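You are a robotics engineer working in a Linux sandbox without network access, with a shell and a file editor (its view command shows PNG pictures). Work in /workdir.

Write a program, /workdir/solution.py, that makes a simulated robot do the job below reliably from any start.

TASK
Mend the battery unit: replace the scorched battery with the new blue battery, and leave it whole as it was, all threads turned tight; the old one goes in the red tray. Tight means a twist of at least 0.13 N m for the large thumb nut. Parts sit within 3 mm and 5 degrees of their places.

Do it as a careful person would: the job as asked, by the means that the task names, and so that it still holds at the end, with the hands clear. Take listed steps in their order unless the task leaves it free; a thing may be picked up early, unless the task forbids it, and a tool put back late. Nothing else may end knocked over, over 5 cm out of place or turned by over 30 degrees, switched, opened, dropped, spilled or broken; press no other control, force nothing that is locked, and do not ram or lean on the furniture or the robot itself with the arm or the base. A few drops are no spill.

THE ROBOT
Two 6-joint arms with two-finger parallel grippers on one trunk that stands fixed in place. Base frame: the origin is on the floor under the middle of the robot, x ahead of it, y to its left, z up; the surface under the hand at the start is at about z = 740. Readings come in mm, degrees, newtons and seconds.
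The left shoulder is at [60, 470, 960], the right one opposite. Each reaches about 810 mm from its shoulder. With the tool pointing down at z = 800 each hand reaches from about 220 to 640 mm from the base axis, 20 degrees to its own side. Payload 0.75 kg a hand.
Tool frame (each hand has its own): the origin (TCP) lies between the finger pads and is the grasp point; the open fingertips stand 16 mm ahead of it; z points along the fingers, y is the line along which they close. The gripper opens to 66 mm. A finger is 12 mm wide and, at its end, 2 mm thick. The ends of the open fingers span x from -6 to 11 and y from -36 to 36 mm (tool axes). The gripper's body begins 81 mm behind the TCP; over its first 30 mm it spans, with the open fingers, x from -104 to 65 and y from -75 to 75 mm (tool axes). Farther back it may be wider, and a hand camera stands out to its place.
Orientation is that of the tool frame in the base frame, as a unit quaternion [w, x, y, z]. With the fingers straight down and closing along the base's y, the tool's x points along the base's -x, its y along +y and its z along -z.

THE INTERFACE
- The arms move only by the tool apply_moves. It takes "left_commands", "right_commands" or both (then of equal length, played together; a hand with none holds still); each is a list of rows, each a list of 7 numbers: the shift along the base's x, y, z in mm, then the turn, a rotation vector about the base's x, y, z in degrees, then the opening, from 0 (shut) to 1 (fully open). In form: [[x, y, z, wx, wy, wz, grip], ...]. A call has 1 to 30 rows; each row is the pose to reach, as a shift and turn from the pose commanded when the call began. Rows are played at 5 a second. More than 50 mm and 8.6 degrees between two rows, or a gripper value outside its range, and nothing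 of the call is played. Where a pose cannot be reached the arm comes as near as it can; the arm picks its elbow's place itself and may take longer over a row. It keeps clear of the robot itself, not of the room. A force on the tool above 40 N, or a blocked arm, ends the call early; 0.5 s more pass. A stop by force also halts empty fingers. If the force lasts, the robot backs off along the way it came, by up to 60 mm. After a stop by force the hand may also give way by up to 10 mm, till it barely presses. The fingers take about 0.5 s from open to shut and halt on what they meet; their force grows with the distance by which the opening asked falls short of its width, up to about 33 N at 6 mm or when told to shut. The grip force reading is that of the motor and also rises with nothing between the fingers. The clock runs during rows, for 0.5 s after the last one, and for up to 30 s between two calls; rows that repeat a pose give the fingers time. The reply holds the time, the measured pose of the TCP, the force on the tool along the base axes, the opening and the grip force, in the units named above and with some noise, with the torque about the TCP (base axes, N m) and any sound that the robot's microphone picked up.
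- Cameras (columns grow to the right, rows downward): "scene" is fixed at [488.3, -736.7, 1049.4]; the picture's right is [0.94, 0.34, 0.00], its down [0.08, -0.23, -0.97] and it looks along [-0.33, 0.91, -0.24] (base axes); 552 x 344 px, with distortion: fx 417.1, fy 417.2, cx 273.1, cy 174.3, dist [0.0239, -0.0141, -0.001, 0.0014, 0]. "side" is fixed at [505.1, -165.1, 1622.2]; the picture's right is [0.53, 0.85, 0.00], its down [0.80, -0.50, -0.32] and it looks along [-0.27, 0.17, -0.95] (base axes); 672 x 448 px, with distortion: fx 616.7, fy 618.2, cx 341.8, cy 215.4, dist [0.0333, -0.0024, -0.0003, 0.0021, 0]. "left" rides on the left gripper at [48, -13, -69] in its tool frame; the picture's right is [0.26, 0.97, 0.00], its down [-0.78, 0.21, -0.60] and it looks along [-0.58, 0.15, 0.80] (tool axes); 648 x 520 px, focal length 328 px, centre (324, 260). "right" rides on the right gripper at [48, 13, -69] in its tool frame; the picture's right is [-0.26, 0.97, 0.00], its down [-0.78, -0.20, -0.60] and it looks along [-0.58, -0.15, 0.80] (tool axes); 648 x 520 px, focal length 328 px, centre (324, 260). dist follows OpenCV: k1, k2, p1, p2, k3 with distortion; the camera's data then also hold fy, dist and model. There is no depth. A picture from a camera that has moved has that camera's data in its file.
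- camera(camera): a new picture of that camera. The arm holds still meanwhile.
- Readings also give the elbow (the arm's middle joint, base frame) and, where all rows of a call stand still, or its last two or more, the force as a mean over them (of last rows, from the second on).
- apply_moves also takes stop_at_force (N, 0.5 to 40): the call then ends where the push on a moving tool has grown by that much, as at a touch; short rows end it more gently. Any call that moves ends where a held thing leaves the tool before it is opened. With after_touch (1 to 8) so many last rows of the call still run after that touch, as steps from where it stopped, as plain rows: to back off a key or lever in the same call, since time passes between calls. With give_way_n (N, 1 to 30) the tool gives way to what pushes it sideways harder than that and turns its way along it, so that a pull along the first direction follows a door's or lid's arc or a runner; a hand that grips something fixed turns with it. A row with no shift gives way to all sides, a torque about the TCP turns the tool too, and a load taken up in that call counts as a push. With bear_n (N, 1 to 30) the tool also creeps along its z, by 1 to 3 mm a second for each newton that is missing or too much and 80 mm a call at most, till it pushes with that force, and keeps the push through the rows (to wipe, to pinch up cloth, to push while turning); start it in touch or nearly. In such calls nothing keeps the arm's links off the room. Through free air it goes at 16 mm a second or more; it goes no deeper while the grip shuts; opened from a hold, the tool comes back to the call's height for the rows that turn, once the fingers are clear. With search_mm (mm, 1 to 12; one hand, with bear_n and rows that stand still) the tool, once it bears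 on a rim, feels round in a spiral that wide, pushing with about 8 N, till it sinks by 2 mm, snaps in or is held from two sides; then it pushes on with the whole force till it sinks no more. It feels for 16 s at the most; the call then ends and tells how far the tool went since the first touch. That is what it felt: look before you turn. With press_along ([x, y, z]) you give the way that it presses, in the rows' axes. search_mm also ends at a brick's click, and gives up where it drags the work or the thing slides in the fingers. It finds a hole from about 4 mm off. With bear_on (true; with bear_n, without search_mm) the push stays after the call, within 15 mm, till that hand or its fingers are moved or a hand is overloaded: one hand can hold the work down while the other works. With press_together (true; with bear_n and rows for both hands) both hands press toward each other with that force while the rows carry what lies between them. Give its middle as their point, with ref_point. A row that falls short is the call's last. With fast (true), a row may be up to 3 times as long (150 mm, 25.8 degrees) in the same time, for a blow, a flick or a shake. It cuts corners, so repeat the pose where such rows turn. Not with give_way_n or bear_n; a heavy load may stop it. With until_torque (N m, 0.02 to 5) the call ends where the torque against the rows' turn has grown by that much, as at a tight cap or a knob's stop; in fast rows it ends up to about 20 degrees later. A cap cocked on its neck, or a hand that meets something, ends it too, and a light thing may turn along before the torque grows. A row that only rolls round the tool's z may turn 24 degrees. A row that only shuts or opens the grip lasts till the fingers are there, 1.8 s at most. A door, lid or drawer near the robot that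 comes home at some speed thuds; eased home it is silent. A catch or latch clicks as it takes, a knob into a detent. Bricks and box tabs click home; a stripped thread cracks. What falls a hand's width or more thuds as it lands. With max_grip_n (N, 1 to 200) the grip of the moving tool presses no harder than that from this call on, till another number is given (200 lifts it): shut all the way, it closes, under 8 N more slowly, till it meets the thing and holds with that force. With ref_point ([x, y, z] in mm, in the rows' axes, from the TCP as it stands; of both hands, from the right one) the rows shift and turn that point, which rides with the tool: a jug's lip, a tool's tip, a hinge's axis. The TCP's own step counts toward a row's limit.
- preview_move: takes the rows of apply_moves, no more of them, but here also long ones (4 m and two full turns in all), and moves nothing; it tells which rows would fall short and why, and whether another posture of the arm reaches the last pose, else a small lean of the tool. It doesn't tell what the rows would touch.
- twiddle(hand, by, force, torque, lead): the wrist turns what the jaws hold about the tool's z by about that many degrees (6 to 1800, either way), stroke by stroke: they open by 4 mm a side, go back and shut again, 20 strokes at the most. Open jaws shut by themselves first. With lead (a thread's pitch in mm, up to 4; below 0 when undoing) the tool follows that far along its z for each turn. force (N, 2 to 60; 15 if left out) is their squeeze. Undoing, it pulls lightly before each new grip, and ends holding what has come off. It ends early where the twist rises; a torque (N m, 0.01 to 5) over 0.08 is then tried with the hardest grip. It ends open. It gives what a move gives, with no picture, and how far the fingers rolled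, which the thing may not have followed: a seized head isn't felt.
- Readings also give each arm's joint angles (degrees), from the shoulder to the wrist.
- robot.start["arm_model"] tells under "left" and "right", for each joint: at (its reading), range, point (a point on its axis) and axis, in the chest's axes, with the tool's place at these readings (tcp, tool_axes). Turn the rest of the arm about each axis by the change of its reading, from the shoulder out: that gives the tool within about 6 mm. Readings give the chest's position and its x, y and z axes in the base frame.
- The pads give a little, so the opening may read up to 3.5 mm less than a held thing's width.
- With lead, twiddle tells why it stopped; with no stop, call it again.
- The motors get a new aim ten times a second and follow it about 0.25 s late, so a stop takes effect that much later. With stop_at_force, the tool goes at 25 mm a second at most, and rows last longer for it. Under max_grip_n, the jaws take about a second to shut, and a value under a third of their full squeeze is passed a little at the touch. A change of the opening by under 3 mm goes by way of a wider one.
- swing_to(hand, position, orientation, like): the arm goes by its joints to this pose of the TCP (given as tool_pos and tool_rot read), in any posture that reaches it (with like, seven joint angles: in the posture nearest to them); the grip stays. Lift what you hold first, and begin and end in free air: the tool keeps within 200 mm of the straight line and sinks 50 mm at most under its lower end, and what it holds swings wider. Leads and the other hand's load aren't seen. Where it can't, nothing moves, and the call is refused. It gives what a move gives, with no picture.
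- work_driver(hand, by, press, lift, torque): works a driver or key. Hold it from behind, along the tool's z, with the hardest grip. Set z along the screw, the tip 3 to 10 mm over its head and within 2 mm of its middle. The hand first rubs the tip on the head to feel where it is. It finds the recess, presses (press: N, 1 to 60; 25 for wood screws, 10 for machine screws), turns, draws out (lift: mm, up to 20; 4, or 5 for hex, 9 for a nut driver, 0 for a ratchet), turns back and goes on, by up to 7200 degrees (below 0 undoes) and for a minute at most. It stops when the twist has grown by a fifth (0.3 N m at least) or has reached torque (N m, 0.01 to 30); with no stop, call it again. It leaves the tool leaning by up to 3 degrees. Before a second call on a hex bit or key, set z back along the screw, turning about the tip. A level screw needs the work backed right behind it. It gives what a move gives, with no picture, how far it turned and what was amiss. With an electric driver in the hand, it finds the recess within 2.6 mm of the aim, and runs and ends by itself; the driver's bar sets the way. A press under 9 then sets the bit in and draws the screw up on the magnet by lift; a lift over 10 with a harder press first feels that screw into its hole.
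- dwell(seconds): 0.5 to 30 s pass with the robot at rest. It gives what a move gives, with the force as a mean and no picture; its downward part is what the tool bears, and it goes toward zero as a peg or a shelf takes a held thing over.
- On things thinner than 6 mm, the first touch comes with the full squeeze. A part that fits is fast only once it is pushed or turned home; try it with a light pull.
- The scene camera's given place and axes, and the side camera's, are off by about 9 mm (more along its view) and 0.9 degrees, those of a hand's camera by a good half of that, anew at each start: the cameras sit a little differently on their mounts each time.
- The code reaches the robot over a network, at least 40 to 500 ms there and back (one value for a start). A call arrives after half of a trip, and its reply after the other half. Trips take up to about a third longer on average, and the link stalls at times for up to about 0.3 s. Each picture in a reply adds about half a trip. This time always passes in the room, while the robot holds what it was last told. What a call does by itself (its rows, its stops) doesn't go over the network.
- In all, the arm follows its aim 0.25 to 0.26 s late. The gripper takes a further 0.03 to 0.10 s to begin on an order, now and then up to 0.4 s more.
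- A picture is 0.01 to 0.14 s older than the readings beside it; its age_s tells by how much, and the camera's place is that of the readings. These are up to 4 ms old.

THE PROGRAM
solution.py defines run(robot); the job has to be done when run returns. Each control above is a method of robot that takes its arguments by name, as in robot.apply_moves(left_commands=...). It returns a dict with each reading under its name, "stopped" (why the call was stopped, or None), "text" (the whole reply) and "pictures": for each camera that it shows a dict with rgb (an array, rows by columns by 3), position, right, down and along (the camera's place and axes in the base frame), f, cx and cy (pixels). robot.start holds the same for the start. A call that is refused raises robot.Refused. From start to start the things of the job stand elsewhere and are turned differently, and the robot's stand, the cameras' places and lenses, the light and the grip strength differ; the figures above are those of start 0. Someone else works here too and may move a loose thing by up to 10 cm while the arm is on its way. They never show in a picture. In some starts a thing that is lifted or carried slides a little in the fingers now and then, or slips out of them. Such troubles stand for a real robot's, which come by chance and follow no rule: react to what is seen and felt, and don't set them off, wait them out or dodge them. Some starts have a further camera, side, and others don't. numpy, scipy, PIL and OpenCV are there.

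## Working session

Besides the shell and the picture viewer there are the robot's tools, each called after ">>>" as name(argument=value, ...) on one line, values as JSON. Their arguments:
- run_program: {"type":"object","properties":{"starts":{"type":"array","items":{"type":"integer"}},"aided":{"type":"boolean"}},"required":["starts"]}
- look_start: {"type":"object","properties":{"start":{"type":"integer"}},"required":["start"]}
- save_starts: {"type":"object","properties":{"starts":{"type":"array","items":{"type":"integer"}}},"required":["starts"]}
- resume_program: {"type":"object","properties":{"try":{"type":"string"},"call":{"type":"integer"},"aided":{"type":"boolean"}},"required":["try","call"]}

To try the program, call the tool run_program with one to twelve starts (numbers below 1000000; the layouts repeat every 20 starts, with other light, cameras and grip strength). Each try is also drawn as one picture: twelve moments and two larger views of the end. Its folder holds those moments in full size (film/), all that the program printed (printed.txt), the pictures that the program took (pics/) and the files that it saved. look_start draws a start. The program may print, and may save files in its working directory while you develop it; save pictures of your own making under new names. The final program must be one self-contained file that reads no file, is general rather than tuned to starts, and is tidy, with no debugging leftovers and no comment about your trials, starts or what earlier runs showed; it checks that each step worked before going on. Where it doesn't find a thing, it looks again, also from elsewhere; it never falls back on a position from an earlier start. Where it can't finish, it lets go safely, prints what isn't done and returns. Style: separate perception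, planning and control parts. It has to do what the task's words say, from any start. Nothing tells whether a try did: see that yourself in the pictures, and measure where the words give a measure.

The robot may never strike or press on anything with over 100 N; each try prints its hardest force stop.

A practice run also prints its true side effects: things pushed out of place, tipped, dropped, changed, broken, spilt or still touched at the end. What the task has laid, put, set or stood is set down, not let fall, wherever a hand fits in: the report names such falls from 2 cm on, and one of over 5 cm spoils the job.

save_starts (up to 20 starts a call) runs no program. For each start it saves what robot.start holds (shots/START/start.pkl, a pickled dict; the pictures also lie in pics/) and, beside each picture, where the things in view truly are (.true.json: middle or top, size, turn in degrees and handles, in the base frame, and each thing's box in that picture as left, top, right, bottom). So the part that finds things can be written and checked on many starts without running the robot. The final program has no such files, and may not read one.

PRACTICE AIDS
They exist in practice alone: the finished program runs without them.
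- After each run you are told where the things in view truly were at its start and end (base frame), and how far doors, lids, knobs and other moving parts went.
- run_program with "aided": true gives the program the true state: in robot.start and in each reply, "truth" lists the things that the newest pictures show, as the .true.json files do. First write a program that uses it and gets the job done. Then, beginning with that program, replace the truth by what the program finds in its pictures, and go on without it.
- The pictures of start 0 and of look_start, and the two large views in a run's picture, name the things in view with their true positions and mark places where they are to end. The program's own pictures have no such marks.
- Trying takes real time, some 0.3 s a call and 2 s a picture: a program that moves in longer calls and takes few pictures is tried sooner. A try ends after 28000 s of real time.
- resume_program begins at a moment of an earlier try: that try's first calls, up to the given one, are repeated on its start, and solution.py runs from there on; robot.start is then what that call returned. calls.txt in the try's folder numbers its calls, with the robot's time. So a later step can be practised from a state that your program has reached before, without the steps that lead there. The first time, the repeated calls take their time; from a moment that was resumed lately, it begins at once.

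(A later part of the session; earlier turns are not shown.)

>>> run_program(starts=[30,32,33,35,44,49], aided=true)

```text
start 30: the program ran to its end; ended at 1013 s after 475 calls; force stops 0; side effects: none; picture: runs/058_start30/film.png
truly, at the start (base frame, mm): blue battery middle [415.0, 44.0, 763.0], turned -90.0 degrees; blue battery middle [472.0, 211.0, 749.0], turned -17.0 degrees; yellow clamp bar middle [415.0, 10.0, 778.0], turned -90.0 degrees; large thumb nut middle [415.0, 10.0, 789.0], turned -90.0 degrees; scorched battery middle [415.0, -24.0, 763.0], turned -90.0 degrees; red tray top [383.0, -196.0, 744.0], turned -88.0 degrees; red tray middle [383.0, -196.0, 753.0], turned -88.0 degrees; battery unit case middle [415.0, 10.0, 765.0], turned -90.0 degrees; insulating tape middle [545.0, 90.0, 749.0], turned -90.0 degrees; red plug middle [451.0, -360.0, 746.0], turned -90.0 degrees; parts bin middle [640.0, -50.0, 802.0], turned -90.0 degrees; steel parts dish middle [620.0, 200.0, 761.0], turned -90.0 degrees; small screw middle [631.0, 190.0, 756.0], turned 23.0 degrees; red lead middle [365.0, -410.0, 743.0]; pencil middle [635.0, -195.0, 744.0], turned 8.0 degrees; tester's TEST key middle [575.0, 357.0, 764.0], slid to -0.0 (shut 0.0, open 2.0)
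truly, at the end (base frame, mm): blue battery middle [415.0, 45.0, 763.0], turned -90.0 degrees; blue battery middle [415.0, -23.0, 763.0], turned 90.0 degrees; yellow clamp bar middle [415.0, 10.0, 778.0], turned -90.0 degrees; large thumb nut middle [408.0, 151.0, 746.0], turned -143.0 degrees; scorched battery middle [386.0, -194.0, 753.0], turned -88.0 degrees; red tray top [383.0, -196.0, 744.0], turned -88.0 degrees; red lead middle [365.0, -410.0, 743.0]; red plug middle [451.0, -360.0, 746.0], turned -90.0 degrees; red tray middle [383.0, -196.0, 753.0], turned -88.0 degrees; red plug middle [451.0, -460.0, 746.0], turned -90.0 degrees; white plug middle [450.0, -512.0, 746.0], turned -90.0 degrees; cell tester's contact clip middle [565.0, 383.0, 770.0], turned to -0.0 degrees (shut 0.0, open 100.0); tester's TEST key middle [575.0, 357.0, 764.0], slid to -0.0 (shut 0.0, open 2.0); yellow plug middle [452.0, -564.0, 746.0], turned -90.0 degrees; cell tester middle [595.0, 380.0, 754.0], turned -96.0 degrees; small circuit board middle [550.0, 520.0, 744.0], turned -83.0 degrees
truly, parts that move: tester's TEST key slides from 0 (shut) to 2 (open) mm: -0 at the start, -0 to -0 on the way, -0 at the end; cell tester's contact clip turns from 0 (shut) to 100 (open) degrees: -0 at the start, -0 to -0 on the way, -0 at the end
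Trying to put on the thumb nut: the thumb nut hangs askew in the fingers.
Trying to put on the thumb nut: the thumb nut hangs askew in the fingers.
Trying to put on the thumb nut: the thumb nut hangs askew in the fingers.
Trying to put on the thumb nut: the thumb nut hangs askew in the fingers.
Trying to put on the thumb nut: the thumb nut hangs askew in the fingers.
Trying to put on the thumb nut: the thumb nut hangs askew in the fingers.
Trying to put on the thumb nut: the thumb nut has slipped out of the fingers.
Trying to put on the thumb nut: the thumb nut hangs askew in the fingers.
Trying to put on the thumb nut: the thumb nut hangs askew in the fingers.
Not done: put on the thumb nut; turn the thumb nut tight.

start 32: the program ran to its end; ended at 621 s after 370 calls; force stops 0; side effects: none; picture: runs/058_start32/film.png
truly, at the start (base frame, mm): blue battery middle [315.0, 44.0, 763.0], turned -90.0 degrees; blue battery middle [323.0, 245.0, 749.0], turned -114.0 degrees; yellow clamp bar middle [315.0, 10.0, 778.0], turned -90.0 degrees; large thumb nut middle [315.0, 10.0, 789.0], turned -90.0 degrees; scorched battery middle [315.0, -24.0, 763.0], turned -90.0 degrees; red tray top [314.0, -181.0, 744.0], turned -82.0 degrees; battery unit case middle [315.0, 10.0, 765.0], turned -90.0 degrees; red tray middle [314.0, -181.0, 753.0], turned -82.0 degrees; small screw middle [499.0, 179.0, 756.0], turned 70.0 degrees; small screw middle [511.0, 222.0, 756.0], turned -24.0 degrees; insulating tape middle [445.0, 90.0, 749.0], turned -90.0 degrees; steel parts dish middle [520.0, 200.0, 761.0], turned -90.0 degrees; tester's TEST key middle [474.0, 357.0, 764.0], slid to -0.0 (shut 0.0, open 2.0); cell tester's contact clip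 middle [465.0, 383.0, 770.0], turned to -0.0 degrees (shut 0.0, open 100.0); cell tester middle [495.0, 380.0, 754.0], turned -96.0 degrees; parts bin middle [540.0, -50.0, 802.0], turned -90.0 degrees
truly, at the end (base frame, mm): blue battery middle [311.0, 45.0, 763.0], turned -89.0 degrees; blue battery middle [311.0, -23.0, 763.0], turned 91.0 degrees; yellow clamp bar middle [311.0, 10.0, 778.0], turned -89.0 degrees; large thumb nut middle [312.0, 11.0, 789.0], turned 130.0 degrees; scorched battery middle [316.0, -178.0, 753.0], turned -98.0 degrees; red tray top [314.0, -181.0, 744.0], turned -82.0 degrees; red plug middle [351.0, -360.0, 746.0], turned -90.0 degrees; red lead middle [265.0, -410.0, 743.0]; red plug middle [351.0, -460.0, 746.0], turned -90.0 degrees; cell tester's contact clip middle [465.0, 383.0, 770.0], turned to -0.0 degrees (shut 0.0, open 100.0); red tray middle [314.0, -181.0, 753.0], turned -82.0 degrees; tester's TEST key middle [474.0, 357.0, 764.0], slid to -0.0 (shut 0.0, open 2.0); white plug middle [351.0, -512.0, 746.0], turned -90.0 degrees; cell tester middle [495.0, 380.0, 754.0], turned -96.0 degrees; small screw middle [511.0, 222.0, 756.0], turned -24.0 degrees; yellow plug middle [353.0, -564.0, 746.0], turned -90.0 degrees
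truly, parts that move: tester's TEST key slides from 0 (shut) to 2 (open) mm: -0 at the start, -0 to -0 on the way, -0 at the end; cell tester's contact clip turns from 0 (shut) to 100 (open) degrees: -0 at the start, -0 to -0 on the way, -0 at the end
Trying to put on the thumb nut: the thumb nut isn't where it was.
The thumb nut is tight at about 0.26 N m.
The battery unit is mended.

start 33: the program ran to its end; ended at 597 s after 358 calls; force stops 0; side effects: none; picture: runs/058_start33/film.png
truly, at the start (base frame, mm): blue battery middle [365.0, 44.0, 763.0], turned -90.0 degrees; blue battery middle [261.0, 137.0, 749.0], turned -113.0 degrees; yellow clamp bar middle [365.0, 10.0, 778.0], turned -90.0 degrees; large thumb nut middle [365.0, 10.0, 789.0], turned -90.0 degrees; scorched battery middle [365.0, -24.0, 763.0], turned -90.0 degrees; red tray top [317.0, -153.0, 744.0], turned -103.0 degrees; red tray middle [317.0, -153.0, 753.0], turned -103.0 degrees; battery unit case middle [365.0, 10.0, 765.0], turned -90.0 degrees; insulating tape middle [495.0, 90.0, 749.0], turned -90.0 degrees; red plug middle [401.0, -360.0, 746.0], turned -90.0 degrees; steel parts dish middle [570.0, 200.0, 761.0], turned -90.0 degrees; parts bin middle [590.0, -50.0, 802.0], turned -90.0 degrees; pencil middle [585.0, -195.0, 744.0], turned 8.0 degrees; red lead middle [315.0, -410.0, 743.0]; tester's TEST key middle [525.0, 357.0, 764.0], slid to -0.0 (shut 0.0, open 2.0); cell tester's contact clip middle [515.0, 383.0, 770.0], turned to -0.0 degrees (shut 0.0, open 100.0)
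truly, at the end (base frame, mm): blue battery middle [364.0, 49.0, 763.0], turned -89.0 degrees; blue battery middle [364.0, -19.0, 763.0], turned 91.0 degrees; yellow clamp bar middle [364.0, 15.0, 778.0], turned -89.0 degrees; large thumb nut middle [364.0, 15.0, 789.0], turned 125.0 degrees; scorched battery middle [319.0, -151.0, 753.0], turned -103.0 degrees; red tray top [317.0, -153.0, 744.0], turned -103.0 degrees; red lead middle [315.0, -410.0, 743.0]; red plug middle [401.0, -360.0, 746.0], turned -90.0 degrees; red plug middle [401.0, -460.0, 746.0], turned -90.0 degrees; red tray middle [317.0, -153.0, 753.0], turned -103.0 degrees; cell tester's contact clip middle [515.0, 383.0, 770.0], turned to -0.0 degrees (shut 0.0, open 100.0); tester's TEST key middle [525.0, 357.0, 764.0], slid to -0.0 (shut 0.0, open 2.0); white plug middle [400.0, -512.0, 746.0], turned -90.0 degrees; cell tester middle [545.0, 380.0, 754.0], turned -96.0 degrees; yellow plug middle [402.0, -564.0, 746.0], turned -90.0 degrees; small circuit board middle [500.0, 520.0, 744.0], turned -83.0 degrees
truly, parts that move: tester's TEST key slides from 0 (shut) to 2 (open) mm: -0 at the start, -0 to -0 on the way, -0 at the end; cell tester's contact clip turns from 0 (shut) to 100 (open) degrees: -0 at the start, -0 to -0 on the way, -0 at the end
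The thumb nut is tight at about 0.25 N m.
The battery unit is mended.

start 35: the program ran to its end; ended at 660 s after 345 calls; force stops 0; side effects: none; picture: runs/058_start35/film.png
truly, at the start (base frame, mm): blue battery middle [315.0, 44.0, 763.0], turned -90.0 degrees; blue battery middle [344.0, 179.0, 749.0], turned -68.0 degrees; yellow clamp bar middle [315.0, 10.0, 778.0], turned -90.0 degrees; large thumb nut middle [315.0, 10.0, 789.0], turned -90.0 degrees; scorched battery middle [315.0, -24.0, 763.0], turned -90.0 degrees; red tray top [303.0, -174.0, 744.0], turned -97.0 degrees; battery unit case middle [315.0, 10.0, 765.0], turned -90.0 degrees; red tray middle [303.0, -174.0, 753.0], turned -97.0 degrees; insulating tape middle [445.0, 90.0, 749.0], turned -90.0 degrees; steel parts dish middle [520.0, 200.0, 761.0], turned -90.0 degrees; parts bin middle [540.0, -50.0, 802.0], turned -90.0 degrees; tester's TEST key middle [474.0, 357.0, 764.0], slid to -0.0 (shut 0.0, open 2.0); cell tester's contact clip middle [465.0, 383.0, 770.0], turned to -0.0 degrees (shut 0.0, open 100.0); red plug middle [351.0, -360.0, 746.0], turned -90.0 degrees; cell tester middle [495.0, 380.0, 754.0], turned -96.0 degrees; pencil middle [535.0, -195.0, 744.0], turned 8.0 degrees
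truly, at the end (base frame, mm): blue battery middle [313.0, 45.0, 763.0], turned -90.0 degrees; blue battery middle [313.0, -23.0, 763.0], turned -90.0 degrees; yellow clamp bar middle [314.0, 12.0, 778.0], turned -90.0 degrees; large thumb nut middle [314.0, 12.0, 789.0], turned -134.0 degrees; scorched battery middle [305.0, -173.0, 753.0], turned -97.0 degrees; red tray top [303.0, -174.0, 744.0], turned -97.0 degrees; red plug middle [351.0, -360.0, 746.0], turned -90.0 degrees; red lead middle [265.0, -410.0, 743.0]; cell tester's contact clip middle [465.0, 383.0, 770.0], turned to -0.0 degrees (shut 0.0, open 100.0); red plug middle [351.0, -460.0, 746.0], turned -90.0 degrees; tester's TEST key middle [474.0, 357.0, 764.0], slid to -0.0 (shut 0.0, open 2.0); red tray middle [303.0, -174.0, 753.0], turned -97.0 degrees; cell tester middle [495.0, 380.0, 754.0], turned -96.0 degrees; white plug middle [351.0, -512.0, 746.0], turned -90.0 degrees; rechargeable cell middle [488.0, 475.0, 742.0], turned -66.0 degrees; yellow plug middle [353.0, -564.0, 746.0], turned -90.0 degrees
truly, parts that move: tester's TEST key slides from 0 (shut) to 2 (open) mm: -0 at the start, -0 to -0 on the way, -0 at the end; cell tester's contact clip turns from 0 (shut) to 100 (open) degrees: -0 at the start, -0 to -0 on the way, -0 at the end
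The thumb nut is tight at about 0.29 N m.
The battery unit is mended.

start 44: the program ran to its end; ended at 705 s after 347 calls; force stops 0; side effects: none; picture: runs/058_start44/film.png
truly, at the start (base frame, mm): blue battery middle [465.0, -6.0, 763.0], turned -90.0 degrees; blue battery middle [481.0, 212.0, 749.0], turned -57.0 degrees; yellow clamp bar middle [465.0, -40.0, 778.0], turned -90.0 degrees; large thumb nut middle [465.0, -40.0, 789.0], turned -90.0 degrees; scorched battery middle [465.0, -74.0, 763.0], turned -90.0 degrees; red tray top [470.0, -200.0, 744.0], turned -102.0 degrees; red tray middle [470.0, -200.0, 753.0], turned -102.0 degrees; red plug middle [501.0, -410.0, 746.0], turned -90.0 degrees; red lead middle [415.0, -460.0, 743.0]; battery unit case middle [465.0, -40.0, 765.0], turned -90.0 degrees; red plug middle [501.0, -510.0, 746.0], turned -90.0 degrees; pencil middle [685.0, -245.0, 744.0], turned 8.0 degrees; parts bin middle [690.0, -100.0, 802.0], turned -90.0 degrees; white plug middle [500.0, -562.0, 746.0], turned -90.0 degrees; insulating tape middle [595.0, 40.0, 749.0], turned -90.0 degrees
truly, at the end (base frame, mm): blue battery middle [464.0, -7.0, 763.0], turned -90.0 degrees; blue battery middle [465.0, -75.0, 763.0], turned -90.0 degrees; yellow clamp bar middle [464.0, -42.0, 778.0], turned -90.0 degrees; large thumb nut middle [464.0, -41.0, 789.0], turned 127.0 degrees; scorched battery middle [471.0, -200.0, 753.0], turned -103.0 degrees; red tray top [470.0, -200.0, 744.0], turned -102.0 degrees; red lead middle [415.0, -460.0, 743.0]; red plug middle [501.0, -410.0, 746.0], turned -90.0 degrees; red tray middle [470.0, -200.0, 753.0], turned -102.0 degrees; red plug middle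 [501.0, -510.0, 746.0], turned -90.0 degrees; cell tester's contact clip middle [615.0, 333.0, 770.0], turned to -0.0 degrees (shut 0.0, open 100.0); white plug middle [500.0, -562.0, 746.0], turned -90.0 degrees; tester's TEST key middle [625.0, 307.0, 764.0], slid to -0.0 (shut 0.0, open 2.0); small circuit board middle [600.0, 470.0, 744.0], turned -83.0 degrees; battery unit case middle [464.0, -41.0, 765.0], turned -90.0 degrees; cell tester middle [645.0, 330.0, 754.0], turned -96.0 degrees
truly, parts that move: cell tester's contact clip turns from 0 (shut) to 100 (open) degrees: -0 at the start, -0 to -0 on the way, -0 at the end; tester's TEST key slides from 0 (shut) to 2 (open) mm: -0 at the start, -0 to -0 on the way, -0 at the end
The thumb nut is tight at about 0.30 N m.
The battery unit is mended.

start 49: the program ran to its end; ended at 795 s after 386 calls; force stops 0; side effects: none; picture: runs/058_start49/film.png
truly, at the start (base frame, mm): blue battery middle [465.0, -6.0, 763.0], turned -90.0 degrees; blue battery middle [366.0, 151.0, 749.0], turned -40.0 degrees; yellow clamp bar middle [465.0, -40.0, 778.0], turned -90.0 degrees; large thumb nut middle [465.0, -40.0, 789.0], turned -90.0 degrees; scorched battery middle [465.0, -74.0, 763.0], turned -90.0 degrees; red tray top [472.0, -204.0, 744.0], turned -85.0 degrees; red tray middle [472.0, -204.0, 753.0], turned -85.0 degrees; battery unit case middle [465.0, -40.0, 765.0], turned -90.0 degrees; red plug middle [501.0, -410.0, 746.0], turned -90.0 degrees; red lead middle [415.0, -460.0, 743.0]; insulating tape middle [595.0, 40.0, 749.0], turned -90.0 degrees; parts bin middle [690.0, -100.0, 802.0], turned -90.0 degrees; pencil middle [685.0, -245.0, 744.0],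 turned 8.0 degrees
truly, at the end (base frame, mm): blue battery middle [468.0, -6.0, 763.0], turned -91.0 degrees; blue battery middle [467.0, -74.0, 763.0], turned -90.0 degrees; yellow clamp bar middle [468.0, -40.0, 778.0], turned -90.0 degrees; large thumb nut middle [468.0, -40.0, 789.0], turned 164.0 degrees; scorched battery middle [478.0, -201.0, 753.0], turned -99.0 degrees; red tray top [472.0, -204.0, 744.0], turned -85.0 degrees; red lead middle [415.0, -460.0, 743.0]; red tray middle [472.0, -204.0, 753.0], turned -85.0 degrees; red plug middle [501.0, -410.0, 746.0], turned -90.0 degrees; red plug middle [501.0, -510.0, 746.0], turned -90.0 degrees; cell tester's contact clip middle [615.0, 333.0, 770.0], turned to -0.0 degrees (shut 0.0, open 100.0); white plug middle [501.0, -562.0, 746.0], turned -90.0 degrees; small circuit board middle [600.0, 470.0, 744.0], turned -83.0 degrees; battery unit case middle [468.0, -40.0, 765.0], turned -90.0 degrees; cell tester middle [645.0, 330.0, 754.0], turned -96.0 degrees; rechargeable cell middle [638.0, 425.0, 742.0], turned -66.0 degrees
truly, parts that move: cell tester's contact clip turns from 0 (shut) to 100 (open) degrees: -0 at the start, -0 to -0 on the way, -0 at the end; tester's TEST key slides from 0 (shut) to 2 (open) mm: -0 at the start, -0 to -0 on the way, -0 at the end
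Trying to take off the clamp bar: the clamp bar has slipped out of the fingers.
Trying to take off the clamp bar: the clamp bar has slipped out of the fingers.
The thumb nut is tight at about 0.32 N m.
The battery unit is mended.
```

```bash
cd /workdir/tools && cat sh.sh; bash sh.sh 058_start30 | tail -150; grep -n "askew" -B40 -A30 ../src/n_job.py | head -220
```

```text
#!/bin/bash
# sh.sh run [pattern]: short notes
grep -v "^    fit\|^look\|candidate\|^grip\|^mount\|nut z" /workdir/runs/$1/notes.txt | cut -c1-170 | awk '{ if ($1=="rise"||$1=="twist") {printf "%s;", $0; n=1} else {if(n)print ""; n=0; print} }' | sed 's/;rise/;/g; s/;twist/;/g'
in hand [ 1.65 -0.13 13.38] [-0.39  0.1 ] 22.30
!! Trying to put on the thumb nut: the thumb nut hangs askew in the fingers.
call 254
case rise -0.23
in hand [ 1.5  -0.02 13.38] [-0.38  0.09] 22.30
park thumb nut [-10. 140.   6.] -119.97 126.00
down thumb nut 1.68 1.69
    nut 0 0.95 [405.91 149.14 746.  ] 0.00 [0.]
   identify thumb nut [(0, np.float64(0.95), [406.0, 149.0, 746.0])]
== put on the thumb nut call 266 t 554.90
fetch thumb nut 0 left False 58 roll 58.00 tilt 0.00
    nut 0 0.87 [407.46 148.62 746.  ] 0.00 [0.]
   identify thumb nut [(0, np.float64(0.87), [407.0, 149.0, 746.0])]
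    nut 0 0.98 [406.54 148.94 746.  ] 0.00 [0.]
   identify thumb nut [(0, np.float64(0.98), [407.0, 149.0, 746.0])]
at thumb nut [ 0.24 -0.16  0.4  -0.07 -0.06 -0.2 ]
in hand [ 1.8  0.  13. ] [-0.11 -0.04] 21.10
!! Trying to put on the thumb nut: the thumb nut hangs askew in the fingers.
call 277
case rise -0.17
in hand [ 1.8  0.  13. ] [-0.11 -0.04] 21.10
park thumb nut [-10. 140.   6.] -120.10 125.71
down thumb nut 2.31 2.32
    nut 0 0.96 [406.02 150.13 746.  ] 0.00 [0.]
   identify thumb nut [(0, np.float64(0.96), [406.0, 150.0, 746.0])]
== put on the thumb nut call 289 t 605.70
fetch thumb nut 0 left False 58 roll 57.00 tilt 0.00
    nut 0 0.89 [407.12 149.6  746.  ] 0.00 [0.]
   identify thumb nut [(0, np.float64(0.89), [407.0, 150.0, 746.0])]
    nut 0 0.97 [406.27 150.29 746.  ] 0.00 [0.]
   identify thumb nut [(0, np.float64(0.97), [406.0, 150.0, 746.0])]
at thumb nut [-0.13 -0.18  0.19 -0.13 -0.02 -0.16]
in hand [ 1.63  0.   13.  ] [-0.05 -0.09] 21.10
!! Trying to put on the thumb nut: the thumb nut hangs askew in the fingers.
call 301
case rise -0.30
in hand [ 1.63  0.   13.  ] [-0.05 -0.09] 21.10
park thumb nut [-10. 140.   6.] -120.31 125.50
down thumb nut -0.39 -0.38
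    nut 0 0.95 [406.78 150.88 746.  ] 0.00 [0.]
   identify thumb nut [(0, np.float64(0.95), [407.0, 151.0, 746.0])]
== put on the thumb nut call 313 t 657.40
fetch thumb nut 0 left False 58 roll 57.00 tilt 0.00
    nut 0 1.02 [407.53 150.8  746.  ] 0.00 [0.]
   identify thumb nut [(0, np.float64(1.02), [408.0, 151.0, 746.0])]
    nut 0 0.99 [406.63 151.3  746.  ] 0.00 [0.]
   identify thumb nut [(0, np.float64(0.99), [407.0, 151.0, 746.0])]
at thumb nut [ 0.55 -0.08 -0.14  0.17  0.03 -0.21]
in hand [ 2.17  0.   12.47] [-0.02  0.3 ] 21.10
!! Trying to put on the thumb nut: the thumb nut hangs askew in the fingers.
call 325
case rise -0.18
in hand [ 2.17  0.   12.47] [-0.02  0.3 ] 21.10
park thumb nut [-10. 140.   6.] -119.93 126.26
down thumb nut -0.22 -0.20
    nut 0 0.96 [406.86 151.95 746.  ] 0.00 [0.]
   identify thumb nut [(0, np.float64(0.96), [407.0, 152.0, 746.0])]
== put on the thumb nut call 337 t 708.90
fetch thumb nut 0 left False 58 roll 57.00 tilt 0.00
    nut 0 1.02 [408.04 150.72 746.  ] 0.00 [0.]
   identify thumb nut [(0, np.float64(1.02), [408.0, 151.0, 746.0])]
    nut 0 0.94 [406.87 151.47 746.  ] 0.00 [0.]
   identify thumb nut [(0, np.float64(0.94), [407.0, 151.0, 746.0])]
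at thumb nut [ 0.61 -0.03 -0.85 -0.09 -0.11  0.09]
in hand [ 2.09  0.   12.05] [-0.03 -0.03] 21.10
!! Trying to put on the thumb nut: the thumb nut hangs askew in the fingers.
call 349
case rise 0.01
in hand [ 2.09  0.   12.05] [-0.03 -0.03] 21.10
park thumb nut [-10. 140.   6.] -120.57 126.02
down thumb nut -0.19 -0.18
    nut 0 0.89 [407.85 149.76 746.  ] 0.00 [0.]
   identify thumb nut [(0, np.float64(0.89), [408.0, 150.0, 746.0])]
== put on the thumb nut call 361 t 761.80
fetch thumb nut 0 left False 59 roll 57.00 tilt 0.00
    nut 0 0.86 [408.58 149.93 746.  ] 0.00 [0.]
   identify thumb nut [(0, np.float64(0.86), [409.0, 150.0, 746.0])]
    nut 0 0.91 [407.36 150.68 746.  ] 0.00 [0.]
   identify thumb nut [(0, np.float64(0.91), [407.0, 151.0, 746.0])]
at thumb nut [ 0.51 -0.23 -0.43 -0.05 -0.06 -0.25]
in hand [ 2.15  0.   12.37] [-0.05 -0.06] 21.10
!! Trying to put on the thumb nut: the thumb nut hangs askew in the fingers.
call 373
case rise -0.08
in hand [ 2.15  0.   12.37] [-0.05 -0.06] 21.10
park thumb nut [-10. 140.   6.] -120.00 126.04
down thumb nut 3.05 3.06
    nut 0 0.98 [407.72 149.75 746.  ] 0.00 [0.]
   identify thumb nut [(0, np.float64(0.98), [408.0, 150.0, 746.0])]
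== put on the thumb nut call 385 t 814.10
fetch thumb nut 0 left False 58 roll 57.00 tilt 0.00
    nut 0 0.94 [408.65 150.21 746.  ] 0.00 [0.]
   identify thumb nut [(0, np.float64(0.94), [409.0, 150.0, 746.0])]
    nut 0 0.95 [407.46 150.6  746.  ] 0.00 [0.]
   identify thumb nut [(0, np.float64(0.95), [407.0, 151.0, 746.0])]
at thumb nut [ 0.15 -0.73 -0.62  0.08  0.02 -0.23]
in hand [ 1.63  0.   11.99] [0.05 0.16] 21.10
stopped stopped in row 9 (left hand): the held thing left the tool; the commanded pose is now the measured one 0.00
!! Trying to put on the thumb nut: the thumb nut has slipped out of the fingers.
call 396
inspect left thumb nut [418.44 127.05 746.  ] call 405
    nut 90 0.93 [421.22 126.56 751.7 ] 0.00 [0.]
    nut 180 0.17 [439.59  89.83 774.38] 25.00 [ 0. 24.]
   identify thumb nut [(90, np.float64(0.93), [421.0, 127.0, 752.0])]
== put on the thumb nut call 405 t 855.00
fetch thumb nut 90 left True 170 roll -16.00 tilt 0.00
    nut 90 0.77 [420.95 126.46 751.7 ] 0.00 [0.]
   identify thumb nut [(90, np.float64(0.77), [421.0, 126.0, 752.0])]
    nut 90 0.95 [420.39 125.91 751.7 ] 0.00 [0.]
   identify thumb nut [(90, np.float64(0.95), [420.0, 126.0, 752.0])]
at thumb nut [ 0.16  0.73 -1.15  0.3  -0.09 -0.15]
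in hand [ 1.47  0.   10.96] [0.14 0.34] 21.10
park thumb nut [  0.   130.    13.39] -60.24 167.01
down thumb nut -2.38 -2.41
inspect left thumb nut [415.99 138.84 753.39] call 424
    nut 0 1.23 [411.32 146.95 746.  ] 0.00 [0.]
    nut 0 0.07 [410.74  97.   774.38] 25.00 [ 0. 24. 43.]
   identify thumb nut [(0, np.float64(1.23), [411.0, 147.0, 746.0])]
fetch thumb nut 0 left False 55 roll 117.00 tilt 0.00
    nut 0 1.03 [410.57 146.66 746.  ] 0.00 [0.]
   identify thumb nut [(0, np.float64(1.03), [411.0, 147.0, 746.0])]
    nut 0 0.80 [410.5  146.42 746.  ] 0.00 [0.]
   identify thumb nut [(0, np.float64(0.8), [411.0, 146.0, 746.0])]
at thumb nut [ 0.13  0.41 -1.05 -0.2   0.33  0.33]
in hand [ 2.01  0.   12.08] [ 0.09 -0.06] 21.10
!! Trying to put on the thumb nut: the thumb nut hangs askew in the fingers.
call 437
case rise -0.29
in hand [ 2.01  0.   12.08] [ 0.09 -0.06] 21.10
park thumb nut [-10. 140.   6.] -120.76 125.94
down thumb nut -0.45 -0.43
    nut 0 0.87 [407.06 151.02 746.  ] 0.00 [0.]
   identify thumb nut [(0, np.float64(0.87), [407.0, 151.0, 746.0])]
== put on the thumb nut call 449 t 954.90
fetch thumb nut 0 left False 58 roll 57.00 tilt 0.00
    nut 0 0.86 [406.95 151.39 746.  ] 0.00 [0.]
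   identify thumb nut [(0, np.float64(0.86), [407.0, 151.0, 746.0])]
    nut 0 0.89 [406.63 151.48 746.  ] 0.00 [0.]
   identify thumb nut [(0, np.float64(0.89), [407.0, 151.0, 746.0])]
at thumb nut [ 0.57  0.16 -0.8   0.18  0.04  0.15]
in hand [ 2.3  0.  12. ] [0.05 0.27] 21.30
!! Trying to put on the thumb nut: the thumb nut hangs askew in the fingers.
call 461
case rise -0.18
in hand [ 2.3  0.  12. ] [0.05 0.27] 21.10
park thumb nut [-10. 140.   6.] -120.37 125.79
down thumb nut 1.34 1.35
    nut 0 0.89 [406.61 152.01 746.  ] 0.00 [0.]
   identify thumb nut [(0, np.float64(0.89), [407.0, 152.0, 746.0])]
!! Not done: put on the thumb nut; turn the thumb nut tight.
```

View /workdir/runs/058_start30/film.png

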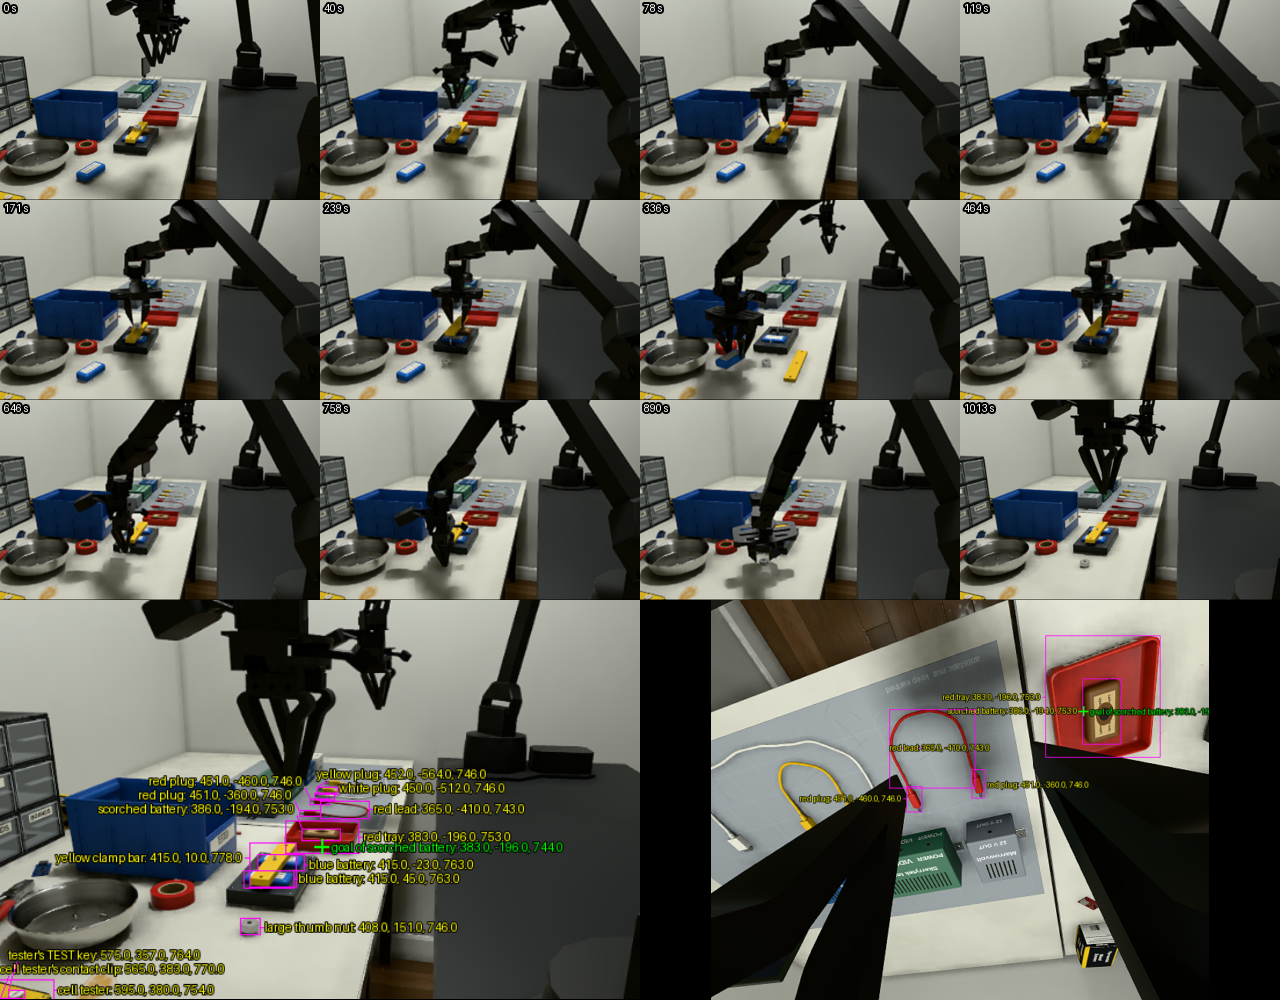

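```bash
cd /workdir/src && grep -n "askew" *.py; cat n_job.py
```

```text
l_skills.py:383:            raise Trouble(f"the {part.name} hangs askew in the fingers")


# ======================================================================================
# The job
# ======================================================================================

class Job:
    """The steps.  Which is next follows from where the parts are, so the job is taken up again after a mishap."""

    MOST_STEPS, MOST_REPEATS = 45, 8

    def __init__(self, robot):
        rig = Rig(robot)
        self.troubles = (Trouble, robot.Refused)
        self.arms = [Arm(rig, side) for side in ("left", "right")]
        self.scene = Scene(self.arms)
        self.planner = Planner(self.scene, self.arms)
        self.hands = Hands(rig, self.arms, self.scene, self.planner)
        self.turner = NutTurner(self.hands)
        self.tight = False

    def steps_left(self):
        scene = self.scene
        nut, bar, old, new = scene.nut, scene.bar, scene.old, scene.new
        clamped = new.mounted and bar.mounted
        nut_on, bar_on = nut.mounted or nut.perched, bar.mounted or bar.perched
        steps = [("take off the thumb nut", self.take_off_nut, nut_on and not clamped),
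                 ("take off the clamp bar", lambda: self.set_aside(bar), bar_on and not new.mounted),
                 ("lay the scorched battery in the tray", self.discard_old, not scene.in_tray(old)),
                 ("put in the new battery", lambda: self.mount(new), not new.mounted),
                 ("put on the clamp bar", lambda: self.mount(bar), not clamped),
                 ("put on the thumb nut", self.put_on_nut, not (clamped and nut.mounted)),
                 ("turn the thumb nut tight", self.tighten, not self.tight)]
        return [(name, step) for name, step, due in steps if due]

    def fetch(self, part, goals):
        """Get the part into a hand that reaches one of the goals.  On the way it may have to be slid free,
        turned upright or handed on by the bench."""
        for _ in range(6):
            if self.planner.hemmed_in(part):
                self.hands.drag(part)
                continue
            move, relayed = self.planner.next_move(part, goals)
            if move.arm is None:
                break
            note('fetch', part.name, part.lying, move.arm.side, relayed, round(move.cost), 'roll', move.arm.roll_at(part.pose @ move.grasp).round(), 'tilt', tilt_of(part.pose @ move.grasp))  #dbg
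            if not part.holder:
                self.hands.pick(move.arm, part, move.grasp)
            if not relayed:
                return move
            if goals.exact and part.lying == UPSIDE_DOWN:
                self.hands.turn_over(move.arm)
            self.hands.park(part.holder, goals)
        raise Trouble(f"no hand can bring the {part.name} to its place")

    def set_aside(self, part):
        if part.perched and self.planner.hemmed_in(part):
            self.hands.drag(part)
        if part.mounted or part.perched:
            move = self.planner.choose(part, self.planner.parking(part, self.planner.seat(part)))
            if move.arm is None:
                raise Trouble(f"no hand can set the {part.name} aside")
            self.hands.pick(move.arm, part, move.grasp)
        if part.holder:
            self.hands.park(part.holder, self.planner.seat(part))

    def take_off_nut(self):
        if self.scene.nut.mounted:
            self.turner.unscrew()
        self.set_aside(self.scene.nut)

    def discard_old(self):
        self.hands.lay_in_tray(self.fetch(self.scene.old, self.planner.tray()).arm)

    def mount(self, part):
        move = self.fetch(part, self.planner.seat(part))
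        self.hands.fit_in(move.arm, move.goal)

    def put_on_nut(self):
        self.turner.start(self.fetch(self.scene.nut, self.planner.seat(self.scene.nut)).arm)

    def tighten(self):
        print(f"The thumb nut is tight at about {self.turner.tighten():.2f} N m.")
        self.tight = True

    def free_hands(self):
        """Set down what is held, and let go of whatever else is between the fingers."""
        for arm in self.arms:
            part = self.scene.held(arm)
            if part:
                self.hands.lift(arm)
                self.hands.park(arm, self.planner.tray() if part is self.scene.old else self.planner.seat(part))
            elif arm.grip == 0:
                self.hands.open(arm, max(arm.gap + 12, 42))

    def find_parts(self):
        hands = self.hands
        for part in self.scene.parts:
            if hands.surveyed and not part.known and part.pose is not None:
                hands.seek(part)
        if not (hands.surveyed and all(part.known for part in self.scene.parts)):
            hands.survey()

    def work(self):
        """Do step after step, till none is left or the same trouble keeps coming back."""
        troubles = Counter()
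        for _ in range(self.MOST_STEPS):
            name = "take stock"
            try:
                self.free_hands()
                self.find_parts()
                if not self.steps_left():
                    return
                name, step = self.steps_left()[0]
                note('==', name, 'call', len(self.hands.rig.robot.log) - 1, 't', self.hands.rig.readings['time_s']); snapshot(self)  #dbg
                step()
            except self.troubles as trouble:
                print(f"Trying to {name}: {trouble}.")
                note('call', len(self.hands.rig.robot.log) - 1); snapshot(self)  #dbg
                troubles[str(trouble)] += 1
                if troubles[str(trouble)] >= self.MOST_REPEATS:
                    return

    def finish(self):
        for _ in range(3):
            try:
                self.free_hands()
                for arm in self.arms:
                    self.hands.rest(arm)
                break
            except self.troubles as trouble:
                print(f"Trying to draw the hands back: {trouble}.")
        left = [name for name, _ in self.steps_left()]
        print("Not done: " + "; ".join(left) + "." if left else "The battery unit is mended.")


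def run(robot):
    job = Job(robot)
    job.work()
    job.finish()
```

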